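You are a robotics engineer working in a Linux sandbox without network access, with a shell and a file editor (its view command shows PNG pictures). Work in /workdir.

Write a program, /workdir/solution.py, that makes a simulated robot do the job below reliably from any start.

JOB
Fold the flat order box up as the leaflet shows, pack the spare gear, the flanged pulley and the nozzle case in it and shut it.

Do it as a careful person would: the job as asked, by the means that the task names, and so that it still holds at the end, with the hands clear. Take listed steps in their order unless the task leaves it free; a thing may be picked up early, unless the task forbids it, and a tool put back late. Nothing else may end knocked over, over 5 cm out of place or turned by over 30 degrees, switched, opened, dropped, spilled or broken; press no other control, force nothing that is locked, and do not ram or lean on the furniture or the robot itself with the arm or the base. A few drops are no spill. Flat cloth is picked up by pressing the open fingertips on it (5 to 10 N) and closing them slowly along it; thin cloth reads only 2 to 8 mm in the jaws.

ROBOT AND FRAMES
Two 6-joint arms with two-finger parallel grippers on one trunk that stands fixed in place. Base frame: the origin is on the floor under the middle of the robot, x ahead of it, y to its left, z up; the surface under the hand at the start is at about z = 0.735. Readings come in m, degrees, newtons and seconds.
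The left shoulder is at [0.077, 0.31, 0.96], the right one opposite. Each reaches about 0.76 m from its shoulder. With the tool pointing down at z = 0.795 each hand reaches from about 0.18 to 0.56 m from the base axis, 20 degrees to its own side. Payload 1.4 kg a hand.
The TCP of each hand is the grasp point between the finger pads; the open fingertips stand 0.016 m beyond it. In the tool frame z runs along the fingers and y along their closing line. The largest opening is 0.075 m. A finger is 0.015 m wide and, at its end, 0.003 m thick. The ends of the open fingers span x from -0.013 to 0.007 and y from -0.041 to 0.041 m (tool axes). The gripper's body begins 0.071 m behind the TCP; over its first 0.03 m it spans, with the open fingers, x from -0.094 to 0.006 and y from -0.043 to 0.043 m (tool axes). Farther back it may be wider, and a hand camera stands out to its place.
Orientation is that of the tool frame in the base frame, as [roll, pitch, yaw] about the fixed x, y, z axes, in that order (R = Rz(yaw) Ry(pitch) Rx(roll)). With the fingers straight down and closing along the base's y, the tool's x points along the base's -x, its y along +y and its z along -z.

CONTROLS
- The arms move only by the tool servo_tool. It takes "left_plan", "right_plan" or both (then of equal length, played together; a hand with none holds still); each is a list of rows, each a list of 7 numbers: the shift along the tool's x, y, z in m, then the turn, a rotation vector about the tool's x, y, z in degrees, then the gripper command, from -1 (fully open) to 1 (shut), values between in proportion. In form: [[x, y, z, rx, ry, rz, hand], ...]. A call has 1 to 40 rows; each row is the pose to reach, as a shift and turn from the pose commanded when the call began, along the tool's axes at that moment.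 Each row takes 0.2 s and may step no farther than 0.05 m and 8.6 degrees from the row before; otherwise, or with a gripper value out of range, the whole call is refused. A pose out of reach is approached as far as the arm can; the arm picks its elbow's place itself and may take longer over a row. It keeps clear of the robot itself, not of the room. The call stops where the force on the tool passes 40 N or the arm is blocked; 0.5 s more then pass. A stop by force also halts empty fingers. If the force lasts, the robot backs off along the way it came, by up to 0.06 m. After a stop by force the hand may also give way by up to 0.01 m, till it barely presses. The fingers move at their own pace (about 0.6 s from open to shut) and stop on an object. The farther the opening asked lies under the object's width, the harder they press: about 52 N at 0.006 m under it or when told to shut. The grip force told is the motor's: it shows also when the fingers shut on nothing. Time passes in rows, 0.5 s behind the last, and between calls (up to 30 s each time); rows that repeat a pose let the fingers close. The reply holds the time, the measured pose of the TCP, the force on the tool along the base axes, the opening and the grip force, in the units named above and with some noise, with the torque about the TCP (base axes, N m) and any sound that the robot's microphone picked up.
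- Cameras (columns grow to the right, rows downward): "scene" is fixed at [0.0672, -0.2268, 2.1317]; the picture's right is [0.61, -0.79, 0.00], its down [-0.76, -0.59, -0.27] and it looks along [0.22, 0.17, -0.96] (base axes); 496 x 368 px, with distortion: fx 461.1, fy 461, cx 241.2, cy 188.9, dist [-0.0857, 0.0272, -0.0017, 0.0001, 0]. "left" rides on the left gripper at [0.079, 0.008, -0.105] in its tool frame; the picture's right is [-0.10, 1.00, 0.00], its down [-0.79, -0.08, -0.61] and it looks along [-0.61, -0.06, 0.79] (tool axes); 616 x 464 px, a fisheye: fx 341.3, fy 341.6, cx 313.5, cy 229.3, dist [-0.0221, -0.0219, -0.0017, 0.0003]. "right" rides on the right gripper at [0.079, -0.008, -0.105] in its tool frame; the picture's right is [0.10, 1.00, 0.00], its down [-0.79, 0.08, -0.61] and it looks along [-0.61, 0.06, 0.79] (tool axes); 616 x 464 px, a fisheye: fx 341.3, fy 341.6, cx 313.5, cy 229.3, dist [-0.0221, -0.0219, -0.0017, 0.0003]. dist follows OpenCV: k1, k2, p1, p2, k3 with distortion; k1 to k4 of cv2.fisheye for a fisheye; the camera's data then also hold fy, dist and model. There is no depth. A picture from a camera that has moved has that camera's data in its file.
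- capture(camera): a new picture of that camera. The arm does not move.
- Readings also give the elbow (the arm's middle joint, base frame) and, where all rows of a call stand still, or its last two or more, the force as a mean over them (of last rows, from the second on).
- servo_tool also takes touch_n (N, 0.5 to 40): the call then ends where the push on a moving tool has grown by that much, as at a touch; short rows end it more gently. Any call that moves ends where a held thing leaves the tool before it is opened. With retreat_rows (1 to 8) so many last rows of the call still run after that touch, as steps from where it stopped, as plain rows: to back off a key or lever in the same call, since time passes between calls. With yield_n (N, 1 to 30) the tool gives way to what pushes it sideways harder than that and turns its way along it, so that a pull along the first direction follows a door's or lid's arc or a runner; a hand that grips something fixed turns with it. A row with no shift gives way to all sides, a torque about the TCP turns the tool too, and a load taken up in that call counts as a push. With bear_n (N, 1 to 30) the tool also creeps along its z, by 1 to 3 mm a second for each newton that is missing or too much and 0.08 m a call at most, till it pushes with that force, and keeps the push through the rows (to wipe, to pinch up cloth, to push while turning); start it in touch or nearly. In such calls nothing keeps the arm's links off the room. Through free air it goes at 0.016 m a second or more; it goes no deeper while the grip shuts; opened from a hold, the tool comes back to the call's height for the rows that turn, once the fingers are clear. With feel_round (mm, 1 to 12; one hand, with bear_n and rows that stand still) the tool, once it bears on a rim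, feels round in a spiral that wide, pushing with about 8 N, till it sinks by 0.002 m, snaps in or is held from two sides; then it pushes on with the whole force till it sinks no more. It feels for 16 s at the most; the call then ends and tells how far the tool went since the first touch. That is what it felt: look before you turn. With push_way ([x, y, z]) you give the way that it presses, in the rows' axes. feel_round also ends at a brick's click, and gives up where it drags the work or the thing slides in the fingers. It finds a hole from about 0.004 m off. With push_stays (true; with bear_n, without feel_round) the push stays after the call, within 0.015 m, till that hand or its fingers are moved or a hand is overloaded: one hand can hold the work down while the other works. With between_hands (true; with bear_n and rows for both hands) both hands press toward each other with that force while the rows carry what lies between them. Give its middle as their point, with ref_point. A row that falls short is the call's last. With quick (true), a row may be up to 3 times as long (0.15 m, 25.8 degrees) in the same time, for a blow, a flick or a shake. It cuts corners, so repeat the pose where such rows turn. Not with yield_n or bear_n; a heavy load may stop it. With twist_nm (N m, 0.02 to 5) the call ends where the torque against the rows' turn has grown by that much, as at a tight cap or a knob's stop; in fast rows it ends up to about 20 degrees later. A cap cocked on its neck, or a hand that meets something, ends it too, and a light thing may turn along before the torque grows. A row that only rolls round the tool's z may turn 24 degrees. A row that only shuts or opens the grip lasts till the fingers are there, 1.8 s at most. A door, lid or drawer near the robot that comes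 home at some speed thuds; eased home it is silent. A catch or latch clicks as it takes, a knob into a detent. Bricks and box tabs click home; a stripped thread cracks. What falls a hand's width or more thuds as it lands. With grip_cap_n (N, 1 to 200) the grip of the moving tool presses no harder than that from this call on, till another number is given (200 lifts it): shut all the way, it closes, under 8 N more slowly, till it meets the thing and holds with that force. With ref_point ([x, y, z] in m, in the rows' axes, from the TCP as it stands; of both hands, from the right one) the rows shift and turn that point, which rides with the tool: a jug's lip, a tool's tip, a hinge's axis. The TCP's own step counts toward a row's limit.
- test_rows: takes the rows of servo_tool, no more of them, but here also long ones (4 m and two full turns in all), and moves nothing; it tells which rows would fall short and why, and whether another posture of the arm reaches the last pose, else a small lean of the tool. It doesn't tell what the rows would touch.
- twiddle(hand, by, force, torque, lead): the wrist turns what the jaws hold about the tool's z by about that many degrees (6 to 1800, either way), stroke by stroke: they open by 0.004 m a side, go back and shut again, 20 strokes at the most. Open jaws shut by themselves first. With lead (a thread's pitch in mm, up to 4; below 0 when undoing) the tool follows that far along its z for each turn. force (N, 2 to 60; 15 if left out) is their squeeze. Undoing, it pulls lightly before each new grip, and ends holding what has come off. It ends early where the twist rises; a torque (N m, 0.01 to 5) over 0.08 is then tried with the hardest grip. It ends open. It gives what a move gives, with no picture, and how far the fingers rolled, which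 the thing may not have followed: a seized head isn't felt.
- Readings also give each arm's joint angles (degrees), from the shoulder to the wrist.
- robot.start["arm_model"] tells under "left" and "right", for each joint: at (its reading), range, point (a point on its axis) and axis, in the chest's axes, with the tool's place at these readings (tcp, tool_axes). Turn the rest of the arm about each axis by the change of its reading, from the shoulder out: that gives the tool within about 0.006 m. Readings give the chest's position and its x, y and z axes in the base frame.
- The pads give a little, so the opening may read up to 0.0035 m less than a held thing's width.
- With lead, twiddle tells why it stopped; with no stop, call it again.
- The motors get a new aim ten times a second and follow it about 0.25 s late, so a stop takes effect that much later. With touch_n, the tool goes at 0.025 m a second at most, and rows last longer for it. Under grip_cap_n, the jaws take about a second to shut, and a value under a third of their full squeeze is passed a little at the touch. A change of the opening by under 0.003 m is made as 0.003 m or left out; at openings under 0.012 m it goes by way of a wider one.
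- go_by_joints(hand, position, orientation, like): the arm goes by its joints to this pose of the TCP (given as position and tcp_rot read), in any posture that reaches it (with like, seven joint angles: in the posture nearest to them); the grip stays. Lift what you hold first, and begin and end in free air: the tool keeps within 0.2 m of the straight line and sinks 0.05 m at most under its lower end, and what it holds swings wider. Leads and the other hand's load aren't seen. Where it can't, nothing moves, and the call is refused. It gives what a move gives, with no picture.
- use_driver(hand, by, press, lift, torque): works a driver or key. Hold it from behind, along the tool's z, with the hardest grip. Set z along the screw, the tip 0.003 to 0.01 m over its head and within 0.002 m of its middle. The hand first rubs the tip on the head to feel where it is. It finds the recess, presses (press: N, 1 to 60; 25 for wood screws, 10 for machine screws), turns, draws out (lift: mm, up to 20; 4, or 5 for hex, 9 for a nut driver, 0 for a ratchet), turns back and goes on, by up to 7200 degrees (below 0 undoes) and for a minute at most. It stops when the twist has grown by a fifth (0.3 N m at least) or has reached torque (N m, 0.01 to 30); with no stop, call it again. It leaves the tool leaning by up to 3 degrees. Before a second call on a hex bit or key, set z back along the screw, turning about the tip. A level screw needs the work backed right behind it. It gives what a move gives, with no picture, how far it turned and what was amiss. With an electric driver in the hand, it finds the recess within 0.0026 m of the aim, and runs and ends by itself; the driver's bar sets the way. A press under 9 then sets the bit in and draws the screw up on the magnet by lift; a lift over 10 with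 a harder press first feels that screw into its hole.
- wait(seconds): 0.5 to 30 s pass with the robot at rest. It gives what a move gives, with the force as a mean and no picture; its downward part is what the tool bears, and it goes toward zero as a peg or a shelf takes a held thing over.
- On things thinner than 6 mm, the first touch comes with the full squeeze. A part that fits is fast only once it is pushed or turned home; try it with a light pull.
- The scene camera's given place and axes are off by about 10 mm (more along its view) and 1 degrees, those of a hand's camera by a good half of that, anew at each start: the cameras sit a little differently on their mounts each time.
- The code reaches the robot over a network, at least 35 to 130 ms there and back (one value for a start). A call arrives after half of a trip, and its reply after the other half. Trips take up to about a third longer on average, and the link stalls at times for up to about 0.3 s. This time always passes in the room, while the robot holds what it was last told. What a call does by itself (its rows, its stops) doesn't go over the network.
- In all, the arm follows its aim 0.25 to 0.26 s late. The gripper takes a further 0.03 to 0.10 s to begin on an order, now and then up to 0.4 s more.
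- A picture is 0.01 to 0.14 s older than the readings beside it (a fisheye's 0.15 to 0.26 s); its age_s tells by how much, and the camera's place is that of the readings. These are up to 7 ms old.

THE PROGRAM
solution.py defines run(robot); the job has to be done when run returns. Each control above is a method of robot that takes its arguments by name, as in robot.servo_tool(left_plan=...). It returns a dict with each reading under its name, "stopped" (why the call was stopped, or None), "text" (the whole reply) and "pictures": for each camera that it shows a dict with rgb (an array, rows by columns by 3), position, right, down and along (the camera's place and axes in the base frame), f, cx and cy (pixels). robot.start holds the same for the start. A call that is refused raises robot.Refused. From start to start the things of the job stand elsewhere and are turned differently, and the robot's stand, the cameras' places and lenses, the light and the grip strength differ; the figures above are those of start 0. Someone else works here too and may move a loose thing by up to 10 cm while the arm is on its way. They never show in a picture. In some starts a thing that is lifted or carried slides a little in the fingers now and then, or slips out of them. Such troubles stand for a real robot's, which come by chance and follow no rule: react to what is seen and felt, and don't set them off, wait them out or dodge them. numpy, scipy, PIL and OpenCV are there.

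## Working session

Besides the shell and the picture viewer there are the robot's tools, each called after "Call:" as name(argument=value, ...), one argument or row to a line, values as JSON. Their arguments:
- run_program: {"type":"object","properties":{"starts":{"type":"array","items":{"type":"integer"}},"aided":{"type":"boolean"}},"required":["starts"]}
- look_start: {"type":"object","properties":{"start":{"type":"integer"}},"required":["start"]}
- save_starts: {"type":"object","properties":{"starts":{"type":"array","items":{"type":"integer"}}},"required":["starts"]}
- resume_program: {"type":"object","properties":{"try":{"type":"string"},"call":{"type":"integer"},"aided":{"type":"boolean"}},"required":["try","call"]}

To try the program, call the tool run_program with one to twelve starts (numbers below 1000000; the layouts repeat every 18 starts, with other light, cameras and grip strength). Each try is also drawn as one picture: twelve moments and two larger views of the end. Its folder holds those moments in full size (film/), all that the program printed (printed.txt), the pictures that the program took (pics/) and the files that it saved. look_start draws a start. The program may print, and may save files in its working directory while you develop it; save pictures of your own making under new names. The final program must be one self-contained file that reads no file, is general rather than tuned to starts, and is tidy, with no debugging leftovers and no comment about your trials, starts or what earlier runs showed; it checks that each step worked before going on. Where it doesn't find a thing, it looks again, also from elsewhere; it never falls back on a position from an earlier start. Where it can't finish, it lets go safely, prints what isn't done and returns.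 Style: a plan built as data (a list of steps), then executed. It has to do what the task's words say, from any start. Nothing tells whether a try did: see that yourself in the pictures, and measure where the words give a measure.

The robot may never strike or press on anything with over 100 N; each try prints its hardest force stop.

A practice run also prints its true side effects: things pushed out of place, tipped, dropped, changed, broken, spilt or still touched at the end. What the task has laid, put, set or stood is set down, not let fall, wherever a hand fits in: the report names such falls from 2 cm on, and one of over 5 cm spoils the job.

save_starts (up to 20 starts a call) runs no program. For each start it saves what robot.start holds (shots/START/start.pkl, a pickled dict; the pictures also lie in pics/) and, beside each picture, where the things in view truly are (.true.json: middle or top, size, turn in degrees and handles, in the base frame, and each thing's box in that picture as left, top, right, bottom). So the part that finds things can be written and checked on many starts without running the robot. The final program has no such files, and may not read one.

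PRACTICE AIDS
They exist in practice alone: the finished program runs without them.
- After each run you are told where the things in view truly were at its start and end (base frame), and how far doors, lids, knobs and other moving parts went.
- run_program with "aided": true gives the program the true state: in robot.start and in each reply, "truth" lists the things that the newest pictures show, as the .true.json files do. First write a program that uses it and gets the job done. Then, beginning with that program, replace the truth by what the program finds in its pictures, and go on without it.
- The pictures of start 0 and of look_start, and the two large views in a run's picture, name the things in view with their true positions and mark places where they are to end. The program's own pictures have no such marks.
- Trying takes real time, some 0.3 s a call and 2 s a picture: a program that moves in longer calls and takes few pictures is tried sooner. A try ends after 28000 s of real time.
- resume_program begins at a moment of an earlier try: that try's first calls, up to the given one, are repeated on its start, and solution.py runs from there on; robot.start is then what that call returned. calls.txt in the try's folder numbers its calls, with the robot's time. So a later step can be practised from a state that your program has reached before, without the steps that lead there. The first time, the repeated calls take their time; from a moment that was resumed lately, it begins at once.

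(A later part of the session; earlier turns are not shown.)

```bash
cd /workdir && cat src/1_geom.py src/2_move.py
```

```text
"""Fold up a flat mailer box, pack three parts in it and shut it.

The hand cameras keep a model of the box (its place and the angle of every crease) and of the arms' errors up to
date. PLAN lists the steps, each with the place where the box has to lie and the check that tells it is done.
"""
import re
from contextlib import suppress
from copy import copy
from dataclasses import dataclass, replace
from itertools import dropwhile, product

import cv2
import numpy as np
from scipy.ndimage import gaussian_filter1d, maximum_filter, maximum_filter1d, minimum_filter1d
from scipy.spatial import ConvexHull
from scipy.spatial.transform import Rotation

TABLE = 0.735
HANDS = ('left', 'right')
X, Y, Z = np.eye(3)
MM = 1e-3


# ---------------------------------------------------------------- geometry

def unit(v):
    return v / np.linalg.norm(v, axis=-1, keepdims=True)


def turn(axis, degrees):
    """Rotation matrix about a unit axis."""
    x, y, z = axis
    k = np.array([[0, -z, y], [z, 0, -x], [-y, x, 0]])
    a = np.radians(degrees)
    return np.eye(3) + np.sin(a) * k + (1 - np.cos(a)) * k @ k


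def from_vector(w):
    size = np.linalg.norm(w)
    return turn(w / size, size) if size > 1e-12 else np.eye(3)


def to_vector(rot):
    w = np.array([rot[2, 1] - rot[1, 2], rot[0, 2] - rot[2, 0], rot[1, 0] - rot[0, 1]]) / 2
    sine, cosine = np.linalg.norm(w), (np.trace(rot) - 1) / 2
    if cosine < -0.99:
        return Rotation.from_matrix(rot).as_rotvec(degrees=True)
    return w * np.degrees(np.arctan2(sine, cosine)) / max(sine, 1e-12)


def heading(v):
    return np.degrees(np.arctan2(v[1], v[0]))


def wrap(degrees):
    return (degrees + 180) % 360 - 180


def polar(degrees):
    return np.array([np.cos(np.radians(degrees)), np.sin(np.radians(degrees))])


def between(first, last, count):
    return [np.add(first, np.subtract(last, first) * (part + 1) / count) for part in range(count)]


def frame(closing, pointing):
    """Tool axes from the fingers' closing line and the way they point."""
    return np.array([np.cross(closing, pointing), closing, pointing]).T


def attitude(bearing, tilt=0, roll=0):
    """Tool axes: fingers down, then rolled, then tilted so that they point toward the bearing."""
    return turn(Z, bearing) @ turn(Y, -tilt) @ np.diag([-1.0, 1, -1]) @ turn(Z, roll)


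# ---------------------------------------------------------------- the arms

JOINTS = [0, 1, 3, 4, 5, 6]
TIP = np.array([0, 0, 0.016])
WRIST, WRIST_LINK = np.array([-0.044, 0, -0.182]), 0.074
BULK = np.array([[79, 0, -125, 26], [-44, 0, -182, 36], [-84, 35, -100, 12], [-84, -35, -100, 12],
                 [0, 35, -100, 12], [0, -35, -100, 12]]) * MM
HAND = np.array([(x, y, -100, 24) for x in (-74, -42, -10) for y in (-26, 0, 26)]
                + [(-44, 0, z, 36) for z in (-110, -146, -182)] + [(78, 0, -128, 26), (40, 0, -130, 20)]
                + [(-1, 0, -5, 12), (-8, 0, -25, 19), (-12, 0, -55, 28), (-36, 0, -62, 28)]) * MM
TRUNK_FRONT, TRUNK_TOP = 0.17, 0.9
OPEN = 0.075
STIFFNESS = np.radians([80, 80, 80, 10, 10, 10])
FRICTION = np.array([0.15, 0.55, 0.3, 0.33, 0.3, 0.25])

# What the readings leave out, per arm: mean and spread of each group of errors.
ERRORS = {
    'zero': ([0] * 6, [0.8, 1, 1.2, 2.5, 2.5, 2.5]),
    'play': ([0] * 6, [0.08, 0.1, 0.12, 0.25, 0.25, 0.3]),
    'sag': ([0, 0.1, 0.04, 0.4, 0.3, 0], [1e-4, 0.04, 0.08, 0.4, 0.6, 1e-4]),
    'base shift': ([0] * 3, [7, 5, 3]),
    'base turn': ([0.2, -1, 0], [0.4, 0.6, 0.3]),
    'lens shift': ([0] * 3, [4, 4, 4]),
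    'lens turn': ([0] * 3, [0.6, 0.6, 0.6]),
}
ERROR_MEAN, ERROR_SPREAD = (np.concatenate(part) for part in zip(*ERRORS.values()))
ZERO, PLAY, SAG, BASE_SHIFT, BASE_TURN, LENS_SHIFT, LENS_TURN = (
    slice(end - len(mean), end) for (mean, _), end in
    zip(ERRORS.values(), np.cumsum([len(mean) for mean, _ in ERRORS.values()])))


def read_pose(reply, hand):
    rot = Rotation.from_euler('xyz', reply[hand + '_tcp_rot'], degrees=True).as_matrix()
    return np.array(reply[hand + '_position']), rot


def lens_pose(picture):
    axes = np.array([picture['right'], picture['down'], picture['along']]).T
    return np.array(picture['position']), Rotation.from_matrix(axes).as_matrix()


def space_between(balls, others):
    return (np.linalg.norm((balls[:, None] - others)[..., :3], axis=2) - (balls[:, None] + others)[..., 3]).min()


class Arm:
    """Kinematics of one arm, as read and as corrected by the estimated errors."""

    def __init__(self, start, hand):
        model = start['arm_model'][hand]
        origin, axes = np.array(start['chest position']), np.array(start['chest axes']).T
        self.home = np.array(model['at'])[JOINTS]
        self.low, self.high = np.array(model['range'])[JOINTS].T
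        self.points = np.array(model['point'])[JOINTS] @ axes.T + origin
        self.axes = unit(np.array(model['axis'])[JOINTS] @ axes.T)
        self.tcp = axes @ model['tcp'] + origin
        self.rot = Rotation.from_matrix(axes @ np.array(model['tool_axes']).T).as_matrix()
        place, rot = lens_pose(start['pictures'][hand])
        self.mount = self.rot.T @ (place - self.tcp), self.rot.T @ rot
        self.errors = ERROR_MEAN.copy()
        self.offsets = np.r_[(self.home - self.plane_angles(self.tcp + self.rot @ TIP, self.rot, np.zeros(6)))[:5], 0]

    def chain(self, q):
        """TCP, tool axes, and a point on each joint's axis with its direction."""
        rot, shift, points, axes = np.eye(3), np.zeros(3), [], []
        for point, axis, angle in zip(self.points, self.axes, q - self.home):
            points.append(rot @ point + shift)
            axes.append(rot @ axis)
            rot = rot @ turn(axis, angle)
            shift = points[-1] - rot @ point
        return rot @ self.tcp + shift, rot @ self.rot, np.array(points), np.array(axes)

    def torque(self, q, force=None):
        """Torque on the joints from the arm's weight, or from a force and a moment at the fingertips."""
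        tcp, rot, points, axes = self.chain(q)
        if force is not None:
            return np.hstack([np.cross(axes, tcp + rot @ TIP - points), axes]) @ force
        centres = np.array([points[0], points[1:3].mean(0), points[2:4].mean(0), points[4], points[5],
                            tcp + rot @ [-0.035, 0, -0.1]])
        weights = -9.81 * np.array([0, 1.47, 0.98, 0.47, 0.4, 0.6])
        levers = np.array([weights[j:] @ (centres[j:] - points[j]) for j in range(6)])
        return (axes * np.cross(levers, Z)).sum(1)

    def load(self, q, force):
        """Torque on the joints from the arm's weight while the fingertips exert a force."""
        return self.torque(q) - self.torque(q, force)

    def true_pose(self, q, errors=None, load=None):
        """Where the point between the fingertips really is, and the tool's axes."""
        e = self.errors if errors is None else errors
        load = self.torque(q) if load is None else load
        tcp, rot = self.chain(q + e[ZERO] + e[PLAY] + e[SAG] * load)[:2]
        lean, foot = from_vector(e[BASE_TURN]), self.points[0]
        return lean @ (tcp + rot @ TIP - foot) + foot + e[BASE_SHIFT] * MM, lean @ rot

    def true_mount(self, errors=None):
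        """The camera's place and axes in the tool frame, from the point between the fingertips."""
        e = self.errors if errors is None else errors
        return self.mount[0] - TIP + e[LENS_SHIFT] * MM, self.mount[1] @ from_vector(e[LENS_TURN])

    def solve(self, place, rot, q):
        """Joint angles for a TCP pose as read, and how far they miss it."""
        for _ in range(40):
            tcp, now, points, axes = self.chain(q)
            miss = np.r_[place - tcp, 0.2 * np.radians(to_vector(rot @ now.T))]
            if np.linalg.norm(miss) < 1e-5:
                break
            jac = np.hstack([np.cross(axes, tcp - points), 0.2 * axes])
            step = np.degrees(np.linalg.solve(jac @ jac.T + 1e-5 * np.eye(6), jac @ miss))
            q = np.clip(q + step * min(1, 20 / np.abs(step).max()), self.low - 8, self.high + 8)
        return q, np.linalg.norm(miss)

    def posture(self, tip, rot):
        """Joint angles, in closed form and with the elbow up, for a fingertip pose; None if it is out of reach."""
        return self.plane_angles(tip, rot, self.offsets)

    def plane_angles(self, tip, rot, offsets):
        foot, shoulder, elbow, wrist = self.points[:4]
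        centre = tip + rot @ WRIST
        bearing = heading(centre - foot)
        ahead, aside, up = turn(Z, -bearing) @ rot[:, 2]
        pitch = np.arctan2(ahead, -up)
        out = np.hypot(*(centre - foot)[:2]) - np.hypot(*(shoulder - foot)[:2]) - WRIST_LINK * np.sin(pitch)
        high = centre[2] - shoulder[2] + WRIST_LINK * np.cos(pitch)
        upper, fore, span = np.linalg.norm(elbow - shoulder), np.linalg.norm(wrist - elbow), np.hypot(out, high)
        if not 0.08 < span < upper + fore - 0.003:
            return None
        rise = np.arctan2(high, out) + np.arccos((upper ** 2 + span ** 2 - fore ** 2) / (2 * upper * span))
        bend = np.arccos((span ** 2 - upper ** 2 - fore ** 2) / (2 * upper * fore))
        side = np.sign(self.axes[0, 2])
        q = np.r_[side * bearing, np.degrees([-rise, bend, rise - bend - pitch, -side * np.arcsin(aside)]), 0] + offsets
        rest = self.chain(q)[1].T @ rot
        q[5] += heading(rest[:, 0]) * np.sign(self.axes[5] @ self.rot[:, 2])
        return q

    def ease(self, tip, rot, others=None):
        """What a pose leaves to the nearest joint limit in degrees, or to the trunk, the table or other balls in mm."""
        q = self.posture(tip, rot)
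        if q is None:
            return -99
        centres = np.vstack([tip + BULK[:, :3] @ rot.T, self.chain(q)[2][3]])
        ahead, _, above = centres.T - np.r_[BULK[:, 3], 0.04]
        room = min(np.maximum(ahead - TRUNK_FRONT, above - TRUNK_TOP).min(), 3 * (above.min() - TABLE) + 0.015)
        if others is not None:
            room = min(room, space_between(self.hull(q), others) - 0.015)
        return min((q - self.low).min(), (self.high - q).min(), q[2] - 25, room / MM)

    def hull(self, q):
        """Balls (centre, radius) that cover the arm and its hand."""
        tcp, rot, points, _ = self.chain(q)
        tip = tcp + rot @ TIP
        line = [points[1], points[2], points[3], tip + rot @ WRIST]
        balls = [np.r_[a + (b - a) * part, 0.04] for a, b in zip(line, line[1:]) for part in np.arange(6) / 6]
        balls.append(np.r_[line[3] + 1.4 * (points[4] - line[3]), 0.036])
        return np.vstack([balls, np.c_[tip + HAND[:, :3] @ rot.T, HAND[:, 3]]])

    def true_hull(self, q):
        return self.hull(q + self.errors[ZERO]) + np.r_[self.errors[BASE_SHIFT] * MM, 0]

    def solve_true(self, tip, rot, q, force=np.zeros(6)):
        """Joint readings at which the fingertips really have this pose, and how far they miss it."""
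        e = self.errors
        lean, foot = from_vector(e[BASE_TURN]), self.points[0]
        rot = lean.T @ rot
        place = lean.T @ (tip - foot - e[BASE_SHIFT] * MM) + foot - rot @ TIP
        real, miss = self.solve(place, rot, q + e[ZERO])
        return real - e[ZERO] - e[PLAY] - e[SAG] * self.load(real, force), miss


# ---------------------------------------------------------------- the box

CARD = 3.0


def mirrored(half):
    return half + [(-x, y) for x, y in reversed(half)]


def box_panels():
    """name: (parent, a point on the crease, the way the flat panel extends from it, outline), in mm.

    The box's frame lies under the middle of its floor, x toward its right side and y toward its lid.
    """
    panels = {
        'floor': (None, (0, 0), (0, 1), mirrored([(91.5, -76.5), (91.5, 76.5)])),
        'front': ('floor', (0, -76.5), (0, -1), mirrored([(93, -124.5), (93, -76.5)])),
        'top': ('front', (0, -124.5), (0, -1), mirrored([(89.5, -131.5), (89.5, -124.5)])),
        'inner': ('top', (0, -131.5), (0, -1), mirrored([(33, -177.7), (34, -181.5), (68, -181.5), (69, -177.7),
                                                         (86.5, -177.7), (89.5, -131.5)])),
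        'back': ('floor', (0, 76.5), (0, 1), mirrored([(91.4, 76.5), (91.4, 124.5)])),
        'lid': ('back', (0, 124.5), (0, 1), mirrored([(87, 124.5), (87, 266.3)])),
        'flap': ('lid', (0, 266.3), (0, 1), mirrored([(81, 266.3), (70, 305.5)])),
    }
    for side, s in (('right', 1), ('left', -1)):
        for name, (parent, (px, py), (dx, dy), outline) in {
            'side': ('floor', (91.5, 0), (1, 0), [(91.5, -73), (139.4, -73), (139.4, 73.4), (91.5, 73.4)]),
            'front ear': (side + ' side', (117, -73), (0, -1),
                          [(95.3, -132.4), (128, -132.4), (138.2, -113), (138.2, -73), (95.3, -73)]),
            'back ear': (side + ' side', (116, 73.4), (0, 1),
                         [(94.1, 73.4), (137.3, 73.4), (137.3, 110), (126.5, 129.5), (94.1, 129.5)]),
            'wing': ('lid', (87, 195), (1, 0), [(87, 132), (97, 135), (107, 144), (117, 159), (125.6, 175),
                                                (125.6, 244), (87, 258.5)]),
        }.items():
            panels[side + ' ' + name] = (parent, (s * px, py), (s * dx, dy), [(s * x, y) for x, y in outline][::s])
    return panels


PANELS = box_panels()
CREASES = list(PANELS)[1:]


class Box:
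    """The box's place on the table and the angles of its creases."""

    def __init__(self, state):
        self.state = np.array(state, float)
        self.origin = np.array([state[0] * MM, state[1] * MM, TABLE])
        self.yaw = state[2]
        self.rot = turn(Z, self.yaw)
        self.angle = dict(zip(CREASES, state[3:]))
        self.frames = {'floor': (self.rot, self.origin)}
        for name in CREASES:
            parent, (px, py), (dx, dy), _ = PANELS[name]
            rot, shift = self.frames[parent]
            pivot = np.array([px, py, CARD / 2]) * MM
            folded = rot @ turn((dy, -dx, 0), self.angle[name])
            self.frames[name] = folded, shift + (rot - folded) @ pivot

    def at(self, points, panel='floor'):
        """Base-frame place of points given in mm on the flat blank, riding with a panel."""
        rot, shift = self.frames[panel]
        return np.asarray(points) * MM @ rot.T + shift

    def way(self, direction, panel='floor'):
        return self.frames[panel][0] @ direction

    def local(self, points, panel='floor'):
        rot, shift = self.frames[panel]
        return (points - shift) @ rot / MM

    def bent(self, angles):
        return Box(np.r_[self.state[:3], [angles.get(name, self.angle[name]) for name in CREASES]])

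    def offset(self, place):
        """The way from here to a place (x and y in mm, and a yaw if it matters), as a shift and a turn."""
        return np.r_[np.subtract(place[:2], self.state[:2]), wrap(place[2] - self.yaw) if len(place) > 2 else 0]

    def toward(self, place, part=1):
        return Box(np.r_[self.state[:3] + part * self.offset(place), self.state[3:]])

    def hinge(self, panel, along=0):
        """A point on a panel's crease, the way the panel would extend if flat, its parent's normal, the axis."""
        parent, (px, py), (dx, dy), _ = PANELS[panel]
        axis = np.array([dy, -dx, 0])
        return (self.at([px, py, CARD / 2] + along * axis, parent),
                *(self.way(direction, parent) for direction in ([dx, dy, 0], Z, axis)))

    def twists(self):
        """How points shift and turn with each value of the state."""
        lines = [(self.origin, Z)] + [self.hinge(name)[::3] for name in CREASES]
        points, axes = (np.array(part) for part in zip(*lines))
        return np.r_[np.eye(6)[:2] * MM, np.radians(np.c_[np.cross(points, axes), axes])]

    def middle(self, panel):
        return self.at([*np.mean(PANELS[panel][3], 0), CARD / 2], panel)

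    def corners(self):
        return np.vstack([self.at(np.c_[outline, np.zeros(len(outline))], name)
                          for name, (*_, outline) in PANELS.items()])

    def top(self):
        return self.corners()[:, 2].max()


# ---------------------------------------------------------------- cameras

def project(picture, points):
    """Pixels of points given in the camera's own axes."""
    k = picture['dist']
    if picture['model'] == 'fisheye':
        radius = np.hypot(points[..., 0], points[..., 1]) + 1e-12
        angle = np.minimum(np.arctan2(radius, points[..., 2]), 1.4)
        a2 = angle * angle
        scale = angle * (1 + a2 * (k[0] + a2 * (k[1] + a2 * (k[2] + a2 * k[3])))) / radius
        x, y = points[..., 0] * scale, points[..., 1] * scale
    else:
        a, b = points[..., 0] / points[..., 2], points[..., 1] / points[..., 2]
        r2 = a * a + b * b
        gain = 1 + r2 * (k[0] + r2 * (k[1] + r2 * k[4]))
        x = a * gain + 2 * k[2] * a * b + k[3] * (r2 + 2 * a * a)
        y = b * gain + k[2] * (r2 + 2 * b * b) + 2 * k[3] * a * b
    return np.stack([picture['f'] * x + picture['cx'], picture['fy'] * y + picture['cy']], -1)


def sight_lines(picture, pixels):
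    """Directions, in a hand camera's own axes, of its pixels."""
    k = picture['dist']
    x, y = (pixels[..., 0] - picture['cx']) / picture['f'], (pixels[..., 1] - picture['cy']) / picture['fy']
    angle = bent = np.hypot(x, y) + 1e-12
    for _ in range(8):
        a2 = angle * angle
        angle = bent / (1 + a2 * (k[0] + a2 * (k[1] + a2 * (k[2] + a2 * k[3]))))
    return np.stack([x / bent * np.sin(angle), y / bent * np.sin(angle), np.cos(angle)], -1)


# ---------------------------------------------------------------- moving

MOST_LEAD = 0.105, 15.5


class Trouble(Exception):
    """A step could not be done."""


@dataclass
class Way:
    """A pose to pass through. What is left out stays as it was.

    tip is the point between the fingertips, force what they are to exert, pace the longest step of a row.
    """
    tip: object = None
    rot: object = None
    width: float = None
    force: object = None
    moment: object = (0, 0, 0)
    pace: float = 0.02
    spin: float = 6.0
    rows: int = 1

    def but(self, **changes):
        return replace(self, **changes)

    def back(self, distance):
        return self.but(tip=self.tip - self.rot[:, 2] * distance)

    def up(self, height):
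        return self.but(tip=self.tip + Z * height)


PARKS = {'left': Way(np.array([0.33, 0.28, 0.92]), attitude(-5, 5), OPEN),
         'right': Way(np.array([0.27, -0.44, 0.95]), attitude(-30), OPEN)}


class Hand:
    """One arm with its aim, the command that brings it there, and its last readings."""

    def __init__(self, start, name):
        self.name, self.arm = name, Arm(start, name)
        self.q = self.arm.home
        self.sense(start)
        self.width = OPEN
        self.rest()

    def sense(self, reply):
        self.q = self.arm.solve(*read_pose(reply, self.name), np.array(reply[self.name + '_joint angles'])[JOINTS])[0]
        self.gap = reply[self.name + '_gripper_width']

    def rest(self):
        """Take the measured pose as the commanded one."""
        self.sent = self.aim = self.q
        self.drift, self.trim, self.force = np.zeros((3, 6))
        self.tip, self.rot = self.arm.true_pose(self.q)

    def learn(self, errors):
        """Take over a better estimate of the arm's errors; the joints' aim stays."""
        self.arm.errors = errors
        self.tip, self.rot = self.arm.true_pose(self.aim, load=self.arm.load(self.aim, self.force))

    def pose(self):
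        return self.arm.true_pose(self.q, load=self.arm.load(self.q, self.force))

    def way(self):
        return Way(self.tip, self.rot)

    def push(self):
        """The force that the fingertips exert, as the joints' lag tells it."""
        jac = np.array([self.arm.torque(self.q, axis) for axis in np.eye(6)[:3]]).T
        weight = 1 / (FRICTION * STIFFNESS)
        extra = (self.sent - self.q) * STIFFNESS - self.arm.torque(self.q, self.force)
        return self.force[:3] + np.linalg.lstsq(jac * weight[:, None], extra * weight, rcond=None)[0]

    def lead(self, q, force):
        """How far the command has to lie beyond the hand for it to exert a force, in m and in degrees."""
        here, ahead = self.arm.chain(q), self.arm.chain(q + self.arm.torque(q, force) / STIFFNESS)
        return np.linalg.norm([ahead[0] - here[0], to_vector(ahead[1] @ here[1].T)], axis=1)

    def trace(self, ways):
        """Rows of (joint aim, opening, force) along straight lines through the ways."""
        rows, q = [], self.aim
        for way in ways:
            start = self.tip, self.rot, self.width, self.force
            given = way.tip, way.rot, way.width, None if way.force is None else np.r_[way.force, way.moment]
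            tip, rot, width, force = (old if new is None else np.array(new, float) for old, new in zip(start, given))
            spin = to_vector(rot @ start[1].T)
            count = int(np.ceil(max(way.rows, np.linalg.norm(tip - start[0]) / way.pace,
                                    np.linalg.norm(spin) / way.spin, np.linalg.norm(force - start[3]) / 3)))
            for part in np.arange(1, count + 1) / count:
                point, effort = start[0] + (tip - start[0]) * part, start[3] + (force - start[3]) * part
                effort = effort / max(1, *self.lead(q, effort) / MOST_LEAD)
                q, miss = self.arm.solve_true(point, from_vector(spin * part) @ start[1], q, effort)
                if miss > 0.002 or np.any(q < self.arm.low) or np.any(q > self.arm.high):
                    raise Trouble('the %s hand cannot reach %s' % (self.name, point.round(3).tolist()))
                rows.append((q, start[2] + (width - start[2]) * part, effort))
            self.tip, self.rot, self.width, self.force = tip, rot, width, force
        return rows

    def sweep(self, way, width):
        """Rows that take the joints evenly to a pose, for long ways through free air."""
        tip, rot = way.tip, way.rot
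        goal = self.arm.posture(tip, rot)
        if goal is None:
            raise Trouble('the %s hand cannot reach %s' % (self.name, tip.round(3).tolist()))
        goal = np.clip(self.arm.solve_true(tip, rot, goal)[0], self.arm.low, self.arm.high)
        count = int(np.ceil(max(1, np.abs((goal - self.aim) / [4, 4, 6, 7, 7, 7]).max())))
        rows = [(self.aim + (goal - self.aim) * part, width, np.zeros(6)) for part in np.arange(1, count + 1) / count]
        self.tip, self.rot, self.width, self.force = tip, rot, width, np.zeros(6)
        return rows

    def above(self, way, height):
        """The pose raised to a height, or as far toward it as the arm reaches."""
        rise = max(0, height - way.tip[2])
        while rise > 0.01 and self.arm.ease(way.tip + Z * rise, way.rot) < 4:
            rise -= 0.01
        return way.up(rise)

    def route(self, ways, height):
        """Rows that rise to a height, cross over some poses and come down to the last."""
        start, rows = self.aim, self.trace([self.above(self.way(), height).but(force=[0, 0, 0], pace=0.03)])
        try:
            for way in ways:
                self.aim = rows[-1][0]
                rows += self.sweep(self.above(way, height), self.width if ways[-1].width is None else ways[-1].width)
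            self.aim = rows[-1][0]
            return rows + self.trace([Way(ways[-1].tip)])
        finally:
            self.aim = start

    def commands(self, rows):
        """Joint commands for rows, leading the aim by what friction and the wanted force take."""
        out = []
        for q, width, force in rows:
            step = q - self.aim
            self.drift = np.clip(self.drift + step / 0.15, -1, 1)
            self.trim = self.trim * np.exp(-np.abs(step).max() / 15)
            self.aim = q
            out.append((q + self.drift * FRICTION + self.trim + self.arm.torque(q, force) / STIFFNESS, width))
        return out

    def plan(self, commands):
        """Joint commands as the rows of one call."""
        rows, (place, axes) = [], self.arm.chain(self.sent)[:2]
        for self.sent, width in commands:
            tcp, rot = self.arm.chain(self.sent)[:2]
            grip = np.clip(1 - 2 * width / OPEN, -1, 1)
            rows.append(np.r_[axes.T @ (tcp - place), to_vector(axes.T @ rot), grip].tolist())
        return rows

    def correct(self):
        """Lead the joints that have come to rest beside their aim a little farther."""
        miss = self.aim - self.q
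        way = np.where(np.abs(miss) > [0.08, 0.1, 0.1, 0.15, 0.15, 0.3], np.sign(miss), 0)
        onward = way * self.drift > 0
        self.trim = self.trim + np.where(onward, 0.8, 0.2) * miss * np.abs(way)
        self.drift = np.where(onward | (way == 0), self.drift, 0.5 * way)


def short_rows(plans):
    """Joint commands of equal length for all hands, each list led by the present one, in steps that a row may take."""
    length = max(map(len, plans.values()))
    plans = {hand: [(hand.sent, plan[0][1])] + plan + plan[-1:] * (length - len(plan)) for hand, plan in plans.items()}
    rows = {hand: plan[:1] for hand, plan in plans.items()}
    for k in range(length):
        parts = 1
        for hand, plan in plans.items():
            a, b = hand.arm.chain(plan[k][0]), hand.arm.chain(plan[k + 1][0])
            parts = max(parts, np.linalg.norm(a[0] - b[0]) / 0.045, np.linalg.norm(to_vector(a[1].T @ b[1])) / 8)
        for hand, plan in plans.items():
            rows[hand] += [(q, plan[k + 1][1]) for q in between(plan[k][0], plan[k + 1][0], int(np.ceil(parts)))]
    return rows


class Rig:
    """Both arms."""

    def __init__(self, robot):
        self.robot = robot
        self.hands = {name: Hand(robot.start, name) for name in HANDS}
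        self.left, self.right = self.hands['left'], self.hands['right']
        self.reply, self.clicks = robot.start, 0

    def other(self, hand):
        return self.left if hand is self.right else self.right

    def call(self, control, **arguments):
        try:
            self.reply = getattr(self.robot, control)(**arguments)
        except self.robot.Refused as refusal:
            raise Trouble('a move was refused: %s' % refusal) from None
        self.clicks += self.reply['text'].count('click')
        for hand in self.hands.values():
            hand.sense(self.reply)

    def send(self, plans, **options):
        """Play joint commands, {hand: [(joints, opening)]}, in as few calls as the limits allow."""
        rows = short_rows(plans)
        for first in range(1, max(map(len, rows.values())), 40):
            self.call('servo_tool', **options,
                      **{hand.name + '_plan': hand.plan(part[first:first + 40]) for hand, part in rows.items()})
            why, text = self.reply['stopped'], self.reply['text']
            row = re.search(r'row (\d+)', why or text)
            last = first + int(row.group(1)) - 1 if row else first
            if why and 'left the tool' in why:
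                remainder = {hand: rows[hand][last:] if hand in rows else [(hand.sent, hand.width)]
                             for hand in self.hands.values()}
                for hand in remainder:
                    hand.sent = hand.q
                return self.send(remainder, **options)
            if why:
                for hand in self.hands.values():
                    hand.rest()
                raise Trouble('a move was stopped: %s' % why)
            if 'short by' in text:
                for hand, part in rows.items():
                    hand.rest()
                    hand.sent = (part[last][0] + part[last - (hand.name + ' hand out' in text)][0]) / 2
                raise Trouble('a move fell short')

    def rebase(self, hand):
        """Make the pose at which a hand stands free its commanded pose."""
        place, rot, angles = (self.reply[hand.name + key] for key in ('_position', '_tcp_rot', '_joint angles'))
        q = hand.q
        self.call('go_by_joints', hand=hand.name, position=place, orientation=rot, like=angles)
        hand.rest()
        hand.sent = q

    def move(self, hand, *ways, settle=0, **options):
        self.send({hand: hand.commands(hand.trace(ways))}, **options)
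        self.settle(hand, settle)

    def travel(self, hand, way, height, settle=0):
        """Cross over to a pose; go higher up or round about if the other arm is in the way."""
        others, routes = self.other(hand).arm.hull(self.other(hand).sent), []
        for route in ([way], height), ([way], height + 0.06), ([PARKS[hand.name], way], height):
            spaces = [space_between(hand.arm.hull(q), others) for q, *_ in copy(hand).route(*route)]
            routes.append((min(spaces), route))
            if min(spaces) > min(0.03, spaces[0], spaces[-1]) - 0.004:
                break
        self.send({hand: hand.commands(hand.route(*max(routes, key=lambda pair: pair[0])[1]))})
        self.settle(hand, settle)

    def both(self, left, right, **options):
        self.send({hand: hand.commands(hand.trace(ways)) for hand, ways in ((self.left, left), (self.right, right))},
                  **options)

    def settle(self, hand, times, within=0.001):
        for _ in range(times):
            if np.linalg.norm(hand.pose()[0] - hand.tip) < within:
                break
            hand.correct()
            self.send({hand: hand.commands([(hand.aim, hand.width, hand.force)])})
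```

```bash
cd /workdir && cat src/3_see.py
```

```text
# ---------------------------------------------------------------- what is known

ARM = {'left': slice(0, len(ERROR_MEAN)), 'right': slice(len(ERROR_MEAN), 2 * len(ERROR_MEAN))}
BOX = slice(2 * len(ERROR_MEAN), 2 * len(ERROR_MEAN) + 3 + len(CREASES))
PLACE = BOX.start + np.arange(3)
ANGLE = {name: BOX.start + 3 + index for index, name in enumerate(CREASES)}


class Belief:
    """The errors of both arms and the state of the box, with their covariance."""

    def __init__(self):
        self.mean = np.r_[ERROR_MEAN, ERROR_MEAN, np.zeros(3 + len(CREASES))]
        self.cov = np.diag(np.r_[ERROR_SPREAD, ERROR_SPREAD, np.full(3 + len(CREASES), 0.2)] ** 2)

    def reset(self, index, mean, spread):
        """Forget what is known of some values."""
        index = np.arange(len(self.mean))[index]
        self.cov[index], self.cov[:, index] = 0, 0
        self.mean[index], self.cov[index, index] = mean, np.square(spread)

    def but(self, index, mean, spread):
        other = Belief()
        other.mean, other.cov = self.mean.copy(), self.cov.copy()
        other.reset(index, mean, spread)
        return other

    def loosen(self, index, spread):
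        self.cov[index, index] += np.square(spread)

    def spread(self, index):
        return np.sqrt(np.diag(self.cov)[index])

    def root(self):
        values, vectors = np.linalg.eigh(self.cov)
        return vectors * np.sqrt(np.maximum(values, 1e-12))

    def fused(self, slopes, misses):
        """The belief after measurements of unit noise, given by their slopes and by how far the mean misses them."""
        root, after = self.root(), Belief()
        scaled = slopes @ root
        inner = np.linalg.inv(np.eye(len(root)) + scaled.T @ scaled)
        after.mean = self.mean + root @ inner @ scaled.T @ misses
        after.cov = root @ inner @ root.T
        return after


# ---------------------------------------------------------------- the box's edges

CUT, CREASE, SLOT = range(3)
SLOTS = [((34, -69), (68, -69)), ((-68, -69), (-34, -69))]


def box_edges():
    """Short pieces of the card's lines: their kind, panel, middle and half length, on the flat blank."""
    def pieces(a, b):
        count = round(np.hypot(*np.subtract(b, a)) / 12)
        half = np.r_[np.subtract(b, a), 0] / max(1, 2 * count)
        return [(np.r_[a, CARD / 2] + half * (2 * k + 1), half) for k in range(count)]

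    def on_crease(point, name):
        _, origin, way, outline = PANELS[name]
        ends = [corner @ np.flip(way) for corner in np.array(outline) if abs((corner - origin) @ way) < 0.2]
        return abs((point[:2] - origin) @ way) < 0.2 and min(ends) < point[:2] @ np.flip(way) < max(ends)

    rows = [(SLOT, 0, *piece) for slot in SLOTS for piece in pieces(*slot)]
    for index, (name, (parent, _, _, outline)) in enumerate(PANELS.items()):
        for a, b in zip(outline, outline[1:] + outline[:1]):
            for middle, half in pieces(a, b):
                if not any(PANELS[child][0] == name and on_crease(middle, child) for child in CREASES):
                    rows.append((CREASE if parent and on_crease(middle, name) else CUT, index, middle, half))
    return [np.array(column) for column in zip(*rows)]


def lineage(name):
    return [name] + lineage(PANELS[name][0]) if name else []


EDGE_KIND, EDGE_PANEL, EDGE_MIDDLE, EDGE_HALF = box_edges()
PARENT = np.array([list(PANELS).index(parent or name) for name, (parent, *_) in PANELS.items()])
RIDES = np.array([[crease in lineage(name) for crease in CREASES] for name in PANELS])
SLABS = [np.unique(ConvexHull([(*corner, z) for corner in outline for z in (0, CARD)]).equations.round(6), axis=0)
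         for *_, outline in PANELS.values()]


def hidden(box, eye, points):
    """Which points lie behind a panel."""
    behind = np.zeros(len(points), bool)
    for name, planes in zip(PANELS, SLABS):
        near, far = (box.local(p, name) @ planes[:, :3].T + planes[:, 3] + 0.4 for p in (eye, points))
        cross = near / (near - far + 1e-9)
        enter = np.where(near > 0, np.where(far > 0, 2, cross), 0).max(1)
        behind |= enter < np.where((near <= 0) & (far > 0), cross, 1).min(1)
    return behind


def screened(balls, eye, points):
    """Which points lie behind one of the balls."""
    sight, centres = points - eye, balls[:, :3] - eye
    part = np.clip(centres @ sight.T / (sight * sight).sum(1), 0, 1)
    return (np.linalg.norm(part[..., None] * sight - centres[:, None], axis=2) < balls[:, 3:]).any(0)


def visible_edges(box, eye):
    """The pieces of line that show from a point: middle, half length, panel, and whether each is a dark streak."""
    rots, shifts = (np.array(part) for part in zip(*(box.frames[name] for name in PANELS)))
    middle = np.einsum('nij,nj->ni', rots[EDGE_PANEL], EDGE_MIDDLE) * MM + shifts[EDGE_PANEL]
    half = np.einsum('nij,nj->ni', rots[EDGE_PANEL], EDGE_HALF) * MM
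    own = rots[EDGE_PANEL, :, 2]
    normal = unit(own + (EDGE_KIND == CREASE)[:, None] * rots[PARENT[EDGE_PANEL], :, 2] + 1e-9)
    cosine = np.maximum(0.5, (normal * own).sum(1, keepdims=True))
    streak = (EDGE_KIND != CUT) & (cosine[:, 0] > 0.98)
    upper, lower = middle + normal / cosine * CARD / 2 * MM, middle - normal * CARD / 2 * MM
    above, below = ~hidden(box, eye, upper), ~hidden(box, eye, lower) & ~streak
    sight = eye - middle
    apart = np.abs((unit(np.cross(half, sight)) * (upper - lower)).sum(1)) / np.linalg.norm(sight, axis=1)
    merged = above & below & (apart < 0.007)
    upper[merged] = middle[merged]
    index = np.r_[np.flatnonzero(above), np.flatnonzero(below & ~merged)]
    return np.r_[upper[above], lower[below & ~merged]], half[index], EDGE_PANEL[index], streak[index]


# ---------------------------------------------------------------- a hand camera's picture

FINGER = np.array([(x, y, -back) for back, *span, thick in ((0, -7, 5, 2.5), (28, -28, 7, 7), (63, -54, 9, 20),
                                                            (79, -60, 10, 23)) for x in span for y in (0, thick)]) * MM
PALM = np.array(list(product((-94, 0), np.linspace(-47, 47, 5), (-80, -112)))) * MM
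REACH = 48


@dataclass
class Lines:
    """Pieces of line in a picture, with the pixels to a mm, their shifts with the state, and how much each counts."""
    centre: np.ndarray
    along: np.ndarray
    across: np.ndarray
    streak: np.ndarray
    scale: np.ndarray
    slopes: np.ndarray
    weight: np.ndarray


class View:
    """A hand camera's picture, and how the box would show in it for a given state."""

    def __init__(self, picture, hand, other):
        self.picture, self.arm, self.errors = picture, hand.arm, ARM[hand.name]
        place, rot = lens_pose(picture)
        rot = rot @ self.arm.mount[1].T
        self.q = self.arm.solve(place - rot @ self.arm.mount[0], rot, hand.q)[0]
        self.load = self.arm.load(self.q, hand.force)
        self.twists = self.lens_twists(self.arm.errors)
        self.free, self.balls = self.free_pixels(hand.gap), other.arm.true_hull(other.q)
        levels = np.log(picture['rgb'].astype(np.float32) + 4)
        tint = levels[..., 0] - levels[..., 2]
        smooth = cv2.GaussianBlur(tint, (0, 0), 1.5)
        usual = np.median(np.r_[smooth[self.free & (smooth > 0.25)], 0.6])
        brown = (smooth > 0.45 * usual) & (smooth < 1.7 * usual)
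        self.layers = np.dstack([levels.mean(2), 0.7 * tint, self.free, brown]).astype(np.float32)

    def lens(self, errors):
        tip, rot = self.arm.true_pose(self.q, errors, self.load)
        place, axes = self.arm.true_mount(errors)
        return tip + rot @ place, rot @ axes

    def lens_twists(self, errors):
        """How the world seems to shift and turn with each of the arm's errors."""
        eye, axes = self.lens(errors)
        moved = [self.lens(errors + 0.01 * step) for step in np.eye(len(errors))]
        spins = np.radians([to_vector(rot @ axes.T) for _, rot in moved])
        return -100 * np.c_[[place - eye for place, _ in moved] - np.cross(spins, eye), spins]

    def pixels(self, state, points):
        eye, axes = self.lens(state[self.errors])
        return project(self.picture, (points - eye) @ axes)

    def free_pixels(self, gap):
        """Where neither the lens's rim nor the hand itself is in the way."""
        taken = np.uint8(cv2.blur(self.picture['rgb'].max(2), (5, 5)) < 7)
        cv2.circle(taken, (taken.shape[1] // 2, taken.shape[0] // 2), taken.shape[1] // 2, 0, -1)
        place, axes = self.arm.true_mount()
        for part in PALM, FINGER + Y * gap / 2, (FINGER + Y * gap / 2) * [1, -1, 1]:
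            cv2.fillConvexPoly(taken, cv2.convexHull(np.int32(project(self.picture, (part - place) @ axes))), 1)
        return cv2.dilate(taken, np.ones((9, 9))) == 0

    def sample(self, pixels):
        flat = pixels.reshape(len(pixels), -1, 2).astype(np.float32)
        return cv2.remap(self.layers, flat, None, cv2.INTER_LINEAR).reshape(*pixels.shape[:-1], -1)

    def lines(self, box, eye, axes):
        """The box's pieces of line that show from a camera pose."""
        found = visible_edges(box, eye)
        shown = self.sample(project(self.picture, (found[0] - eye) @ axes)[:, None])[:, 0, 2] > 0.9
        points, halves, panels, streaks = (part[shown & ~screened(self.balls, eye, found[0])] for part in found)
        centre = project(self.picture, (points - eye) @ axes)
        slope = np.stack([project(self.picture, (points + 1e-5 * axis - eye) @ axes) - centre for axis in np.eye(3)], 2)
        along = np.einsum('nij,nj->ni', slope, halves) * 1e5
        length = np.linalg.norm(along, axis=1, keepdims=True) + 1e-9
        across, along = along[:, ::-1] * [1, -1] / length, along * np.clip(length, 4, 14) / length
        pull = np.einsum('ni,nij->nj', across, slope) * 1e5
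        wrench = np.c_[pull, np.cross(points, pull)]
        slopes = np.zeros((len(points), BOX.stop))
        slopes[:, self.errors] = wrench @ self.twists.T
        slopes[:, BOX] = wrench @ box.twists().T * np.c_[np.ones((len(points), 3)), RIDES[panels]]
        apart = centre - centre[:, None]
        overlap = np.maximum(0, 1 - np.abs(np.einsum('nmi,ni->nm', apart, unit(along + 1e-9))) / np.clip(2 * length, 8, 28))
        crowd = (overlap * np.exp(-(np.einsum('nmi,ni->nm', apart, across) / 4) ** 2)).sum(1)
        return Lines(centre, along, across, streaks, np.linalg.norm(pull, axis=1) * MM, slopes,
                     np.minimum(1, length[:, 0] / 4) / crowd)

    def marks(self, lines):
        """Steps or dark streaks beside each piece of line: how far off they lie, and the odds that each is the line."""
        offsets = np.arange(-REACH, REACH + 1)
        strips = self.sample(lines.centre[:, None, None] + offsets[:, None, None] * lines.across[:, None, None]
                             + np.linspace(-1, 1, 11)[:, None] * lines.along[:, None, None])
        light, tint, free, brown = np.moveaxis(strips.mean(2), 2, 0)
        steps = np.hypot(*(gaussian_filter1d(layer, 1, order=1) - gaussian_filter1d(layer, 4, order=1)
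                           for layer in (light, tint))) * 3.3
        dips = np.array([gaussian_filter1d(light, width, order=2) * 3 * width ** 2 for width in (1.2, 2, 3.3)])
        dips = dips[np.digitize(lines.scale, (1.2, 2.2)), np.arange(len(light))]
        signal = np.where(lines.streak[:, None], dips, steps)
        fit = (minimum_filter1d(free, 5) > 0.95) & (maximum_filter1d(brown, 7) > 0.7)
        peaks = np.where(fit & (signal >= maximum_filter1d(signal, 3)), signal, 0)[:, 1:-1].clip(0)
        rows, best = np.arange(len(signal))[:, None], np.argsort(-peaks, axis=1)[:, :8]
        before, at, after = (signal[rows, best + shift] for shift in range(3))
        marks = offsets[best + 1] + 0.5 * (before - after) / np.minimum(before - 2 * at + after, -1e-9)
        height = peaks[rows, best]
        rivals = np.minimum(1, peaks[:, None] / (height[..., None] + 1e-9)) ** 3
        return marks, np.log(2 * REACH / (1 + rivals.sum(2)) * height ** 3 / (height ** 3 + 0.04 ** 3) + 1e-9)


MISS = 0.3


@dataclass
class Match:
    """Lines that shift in proportion to a state of unit covariance, each belonging to one of its marks or to none."""
    slopes: np.ndarray
    marks: np.ndarray
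    gains: np.ndarray
    noise: np.ndarray
    weight: np.ndarray

    def propose(self, order, slack, beam=30):
        """A likely state, found by taking the lines one by one and keeping the best few choices."""
        size = self.slopes.shape[1]
        means, covs, scores = np.zeros((1, size)), np.eye(size)[None], np.zeros(1)
        probes = self.slopes[order[:12]].T
        for line in order:
            lever = covs @ self.slopes[line]
            variance = (lever @ self.slopes[line] + self.noise[line] ** 2 + slack ** 2)[:, None]
            misses = self.marks[line] - (means @ self.slopes[line])[:, None]
            odds = self.gains[line] - 0.5 * (misses ** 2 / variance + np.log(2 * np.pi * variance))
            odds = scores[:, None] + self.weight[line] * np.c_[odds, np.full(len(means), np.log(MISS))]
            old, mark = np.divmod(np.argsort(-odds, axis=None)[:3 * beam], odds.shape[1])
            gain = lever[old] / variance[old] * (mark < misses.shape[1])[:, None]
            means = means[old] + gain * misses[old, mark % misses.shape[1], None]
            cells = np.round(means @ probes / 4) @ np.sqrt(np.arange(probes.shape[1]) + 2.1)
            kept = np.sort(np.unique(cells, return_index=True)[1])[:beam]
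            old = old[kept]
            means, covs, scores = means[kept], covs[old] - gain[kept, :, None] * lever[old, None], odds[old, mark[kept]]
        return means[0]

    def refine(self, state, slack):
        """The nearest best state: its score, itself, and each line's odds, weight and wanted shift."""
        for extra in slack, slack / 2, 0, 0:
            width = np.hypot(self.noise, extra)[:, None]
            odds = np.exp(self.gains - 0.5 * ((self.marks - (self.slopes @ state)[:, None]) / width) ** 2) / (2.5 * width)
            total = odds.sum(1) + MISS
            weight = np.sqrt(self.weight * odds.sum(1) / total / 3) / width[:, 0]
            shifts = (odds * self.marks).sum(1) / (odds.sum(1) + 1e-12)
            scaled = self.slopes * weight[:, None]
            state = np.linalg.solve(np.eye(len(state)) + scaled.T @ scaled, scaled.T @ (shifts * weight))
        return self.weight @ np.log(total) / 3 - state @ state / 2, state, total, weight, shifts


@dataclass
class Fit:
    """A belief after a picture, how well it explains the picture, and the share of its lines that were found."""
    belief: Belief
    score: float = 0
    share: float = 0
    lines: float = 0


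def fit_box(view, belief, guess):
    """Lay the box's lines on the picture, beginning near a guess."""
    state, chance = guess.mean, np.random.default_rng(0)
    for prior, slack, proposals in (guess, 3, 4), (guess, 1.5, 2), (belief, 1, 0), (belief, 0, 0):
        lines = view.lines(Box(state[BOX]), *view.lens(state[view.errors]))
        if len(lines.weight) < 5:
            return Fit(belief)
        root, shifts, (marks, gains) = prior.root(), lines.slopes @ (state - prior.mean), view.marks(lines)
        _, sizes, axes = np.linalg.svd(lines.slopes @ root, full_matrices=False)
        basis = root @ axes[sizes > min(0.5, 0.5 * sizes[0])].T
        match = Match(lines.slopes @ basis, marks + shifts[:, None], gains, np.hypot(0.8, 0.5 * lines.scale), lines.weight)
        starts = [np.linalg.lstsq(match.slopes, shifts, rcond=None)[0]] + [
            match.propose(np.argsort(chance.exponential(1 / lines.weight))[:60], slack / 2) for _ in range(proposals)]
        score, best, total, weight, shifts = max((match.refine(start, slack) for start in starts), key=lambda r: r[0])
        state = prior.mean + basis @ best
    return Fit(belief.fused(lines.slopes * weight[:, None], shifts * weight), score,
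               np.average(total > 1, weights=lines.weight), lines.weight.sum())


def best_fit(view, belief, earlier):
    """Fit the box as expected, shifted, as it was earlier, and with other angles of each crease that is in doubt."""
    doubts = [index for index in ANGLE.values() if belief.spread(index) > 3.5]
    expected, spread = belief.mean[doubts], np.maximum(6, belief.spread(doubts))

    def attempt(best, prior, guess, cost):
        fit = fit_box(view, prior, guess)
        return replace(fit, score=fit.score - cost) if fit.score - cost > best.score else best

    def bend(best, angles, narrow):
        return attempt(best, belief.but(doubts, angles, spread), belief.but(doubts, angles, np.where(narrow, 3.5, spread)),
                       1 + np.minimum(0.5 * ((angles - expected) / spread) ** 2, 4).sum())

    best = fit_box(view, belief, belief)
    for angles in between(expected, earlier[doubts], int(np.abs(earlier[doubts] - expected).max(initial=0) / 15)):
        best = bend(best, angles, False)
    for single, index in zip(np.eye(len(doubts), dtype=bool), doubts):
        for angle in range(-20, 121, 14) if belief.spread(index) > 7 else belief.mean[index] + np.array([-8, 8]):
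            best = bend(best, np.where(single, angle, best.belief.mean[doubts]), single)
    shifted = belief.but(doubts, best.belief.mean[doubts], spread)
    shifted.loosen(PLACE, [12, 12, 4])
    return attempt(best, shifted, shifted, 6)


def doubt_left(view, belief, way, creases):
    """How unsure the angles of some creases would stay after a look from a pose, a slanting view counting most."""
    place, axes = view.arm.true_mount()
    lines = view.lines(Box(belief.mean[BOX]), way.tip + way.rot @ place, way.rot @ axes)
    index = [ANGLE[name] for name in creases]
    slopes = lines.slopes / np.hypot(0.8, 0.5 * lines.scale)[:, None]
    slopes[:, index] /= np.hypot(1, np.linalg.norm(slopes[:, index], axis=1, keepdims=True) / 0.5)
    after = belief.fused(slopes * np.sqrt(lines.weight / 3)[:, None], np.zeros(len(slopes)))
    return np.log(after.spread(index) + 0.3).mean()


def line_maps(view):
    """For each of twelve directions, how much more a line shows near a pixel than round about."""
    light, tint, free, brown = np.moveaxis(view.layers, 2, 0)
    usable = cv2.erode(free, np.ones((11, 11))) * cv2.dilate(brown, np.ones((7, 7)))
    y, x = np.mgrid[-10:11, -10:11]
    maps = []
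    for cos, sin in polar(np.arange(0, 180, 15)).T:
        along, across = x * cos + y * sin, y * cos - x * sin
        bell = np.exp(-0.5 * ((along / 4) ** 2 + (across / 1.4) ** 2))
        step, dip = bell * across, bell * (across ** 2 - np.average(across ** 2, weights=bell))
        step, dip = step * 2 / np.abs(step).sum(), dip * 2 / np.abs(dip).sum()
        signal = np.maximum(np.hypot(cv2.filter2D(light, -1, step), cv2.filter2D(tint, -1, step)),
                            1.5 * cv2.filter2D(light, -1, dip))
        near = cv2.GaussianBlur(cv2.dilate(usable * signal / (signal + 0.04), np.ones((7, 7))), (0, 0), 2)
        maps.append(np.pad((near - cv2.GaussianBlur(near, (0, 0), 14))[1:-1, 1:-1] * usable[1:-1, 1:-1], 1))
    return np.array(maps)


def search_box(view, belief, swing):
    """Look for the box far round its believed place, and turned by up to swing degrees."""
    maps, (eye, axes) = line_maps(view), view.lens(belief.mean[view.errors])
    steps, yaws = np.arange(-133, 134, 7), np.arange(-swing, swing, 3.5)
    shifts = np.float32(np.array(list(product(steps, steps, [0]))) * MM @ axes)[:, None]
    scores = []
    for yaw in yaws:
        middles, halves = visible_edges(Box(belief.mean[BOX] + yaw * np.eye(BOX.stop - BOX.start)[2]), eye)[:2]
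        a, b = (project(view.picture, np.float32((ends[::2] - eye) @ axes) + shifts)
                for ends in (middles - halves, middles + halves))
        column, row = np.clip((a + b + 1) / 2, 0, np.array(maps.shape[:0:-1]) - 1).astype(int).T
        scores.append(maps[np.round(heading((b - a).T) / 15).astype(int) % 12, row, column].sum(0))
    scores = np.reshape(scores, (len(yaws), len(steps), len(steps)))
    peaks = np.where(scores == maximum_filter(scores, 5), scores, -np.inf)
    fits = []
    for k, i, j in zip(*np.unravel_index(np.argsort(-peaks, axis=None)[:6], peaks.shape)):
        place = belief.mean[PLACE] + [steps[i], steps[j], yaws[k]]
        fits.append(fit_box(view, belief.but(PLACE, place, [60, 60, 30]), belief.but(PLACE, place, [8, 8, 3])))
    return max(fits, key=lambda fit: fit.score)


def see_fingertips(view, belief, gap):
    """The belief after measuring where the open fingertips show in their own camera; None if they are not clear."""
    def corners(errors):
        place, axes = view.arm.true_mount(errors)
        return project(view.picture, (np.array([[0.0045, s * (gap / 2 + 0.002), 0] for s in (1, -1)]) - place) @ axes)

    errors, found = belief.mean[view.errors], []
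    for column, row in corners(errors).round().astype(int):
        window = view.layers[row - 35:row + 45, column - 40:column + 40]
        tint = cv2.resize(cv2.GaussianBlur(window[..., 1], (0, 0), 0.6), None, fx=4, fy=4, interpolation=cv2.INTER_CUBIC)
        labels = cv2.connectedComponents(np.uint8(tint < np.percentile(tint, (3, 60)).mean()))[1]
        rows, columns = np.nonzero(labels == np.bincount(labels[-1], minlength=2)[1:].argmax() + 1)
        if not 24 < rows.min(initial=999) < 260 or window[:rows.min() // 4, :, 3].mean() < 0.97:
            return None
        if np.ptp(columns[rows < rows.min() + 40]) > 60 or np.ptp(columns[rows < rows.min() + 16]) < 8:
            return None
        found.append([columns[rows < rows.min() + 8].mean() / 4 + column - 40.4, rows.min() / 4 + row - 35.25])
    for _ in range(2):
        slopes = np.zeros((4, len(belief.mean)))
        slopes[:, view.errors] = np.array([(corners(errors + 0.01 * step) - corners(errors)).ravel() * 100
                                           for step in np.eye(len(errors))]).T
        misses = (found - corners(errors)).ravel() + slopes[:, view.errors] @ (errors - belief.mean[view.errors])
        after = belief.fused(slopes, misses)
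        errors = after.mean[view.errors]
    surprise = np.sum(np.linalg.solve(belief.root(), after.mean - belief.mean) ** 2)
    return after if surprise + np.sum((found - corners(errors)) ** 2) < 22 else None


# ---------------------------------------------------------------- the parts

@dataclass
class Part:
    """A part's length and width, the height of the middle of its coloured body, and a test for its colour."""
    length: float
    width: float
    height: float
    colour: object


@dataclass
class Sighting:
    """The point under the middle of a part, and the heading of its longer side."""
    foot: np.ndarray
    yaw: float


PARTS = {
    'spare gear': Part(0.043, 0.043, 0.009, lambda red, blue: (blue > 0.3) & (red > 0.02)),
    'flanged pulley': Part(0.044, 0.044, 0.009, lambda red, blue: (red < -0.4) & (blue > -0.25)),
    'nozzle case': Part(0.06, 0.038, 0.013, lambda red, blue: (red > 0.52) & (blue < -0.1)),
}
BOARD = 0.011


def see_part(view, part):
    """Where a part lies on the table, the board or the box's floor, if the picture shows it."""
    red, green, blue = np.moveaxis(np.log(cv2.GaussianBlur(view.picture['rgb'].astype(np.float32), (0, 0), 1) + 4), 2, 0)
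    mask = cv2.morphologyEx(np.uint8(part.colour(red - green, blue - green) & view.free), cv2.MORPH_OPEN, np.ones((3, 3)))
    outlines = cv2.findContours(cv2.morphologyEx(mask, cv2.MORPH_CLOSE, np.ones((7, 7))), cv2.RETR_EXTERNAL,
                                cv2.CHAIN_APPROX_NONE)[0]
    eye, axes = view.lens(view.arm.errors)
    for outline in sorted(outlines, key=cv2.contourArea, reverse=True)[:6]:
        rays = sight_lines(view.picture, outline[:, 0]) @ axes.T
        rim = outline[:, 0] + 0.5 * (outline[:, 0] - outline[:, 0].mean(0))
        free, brown = view.sample(rim[:, None])[:, 0, 2:].T
        base = TABLE + (CARD * MM / 2 if free @ brown > 0.7 * free.sum() else BOARD)
        if rays[:, 2].max() < -0.3:
            points = eye + rays * (base + part.height - eye[2]) / rays[:, 2:]
            centre, sides, angle = cv2.minAreaRect(np.float32(points[:, :2]))
            if 0.25 < np.prod(sides) / part.length / part.width < 2.3 and 0.27 < centre[0] < 0.68 and abs(centre[1]) < 0.6:
                return Sighting(np.r_[centre, base], angle + 90 * (sides[1] > sides[0]))
    return None
```

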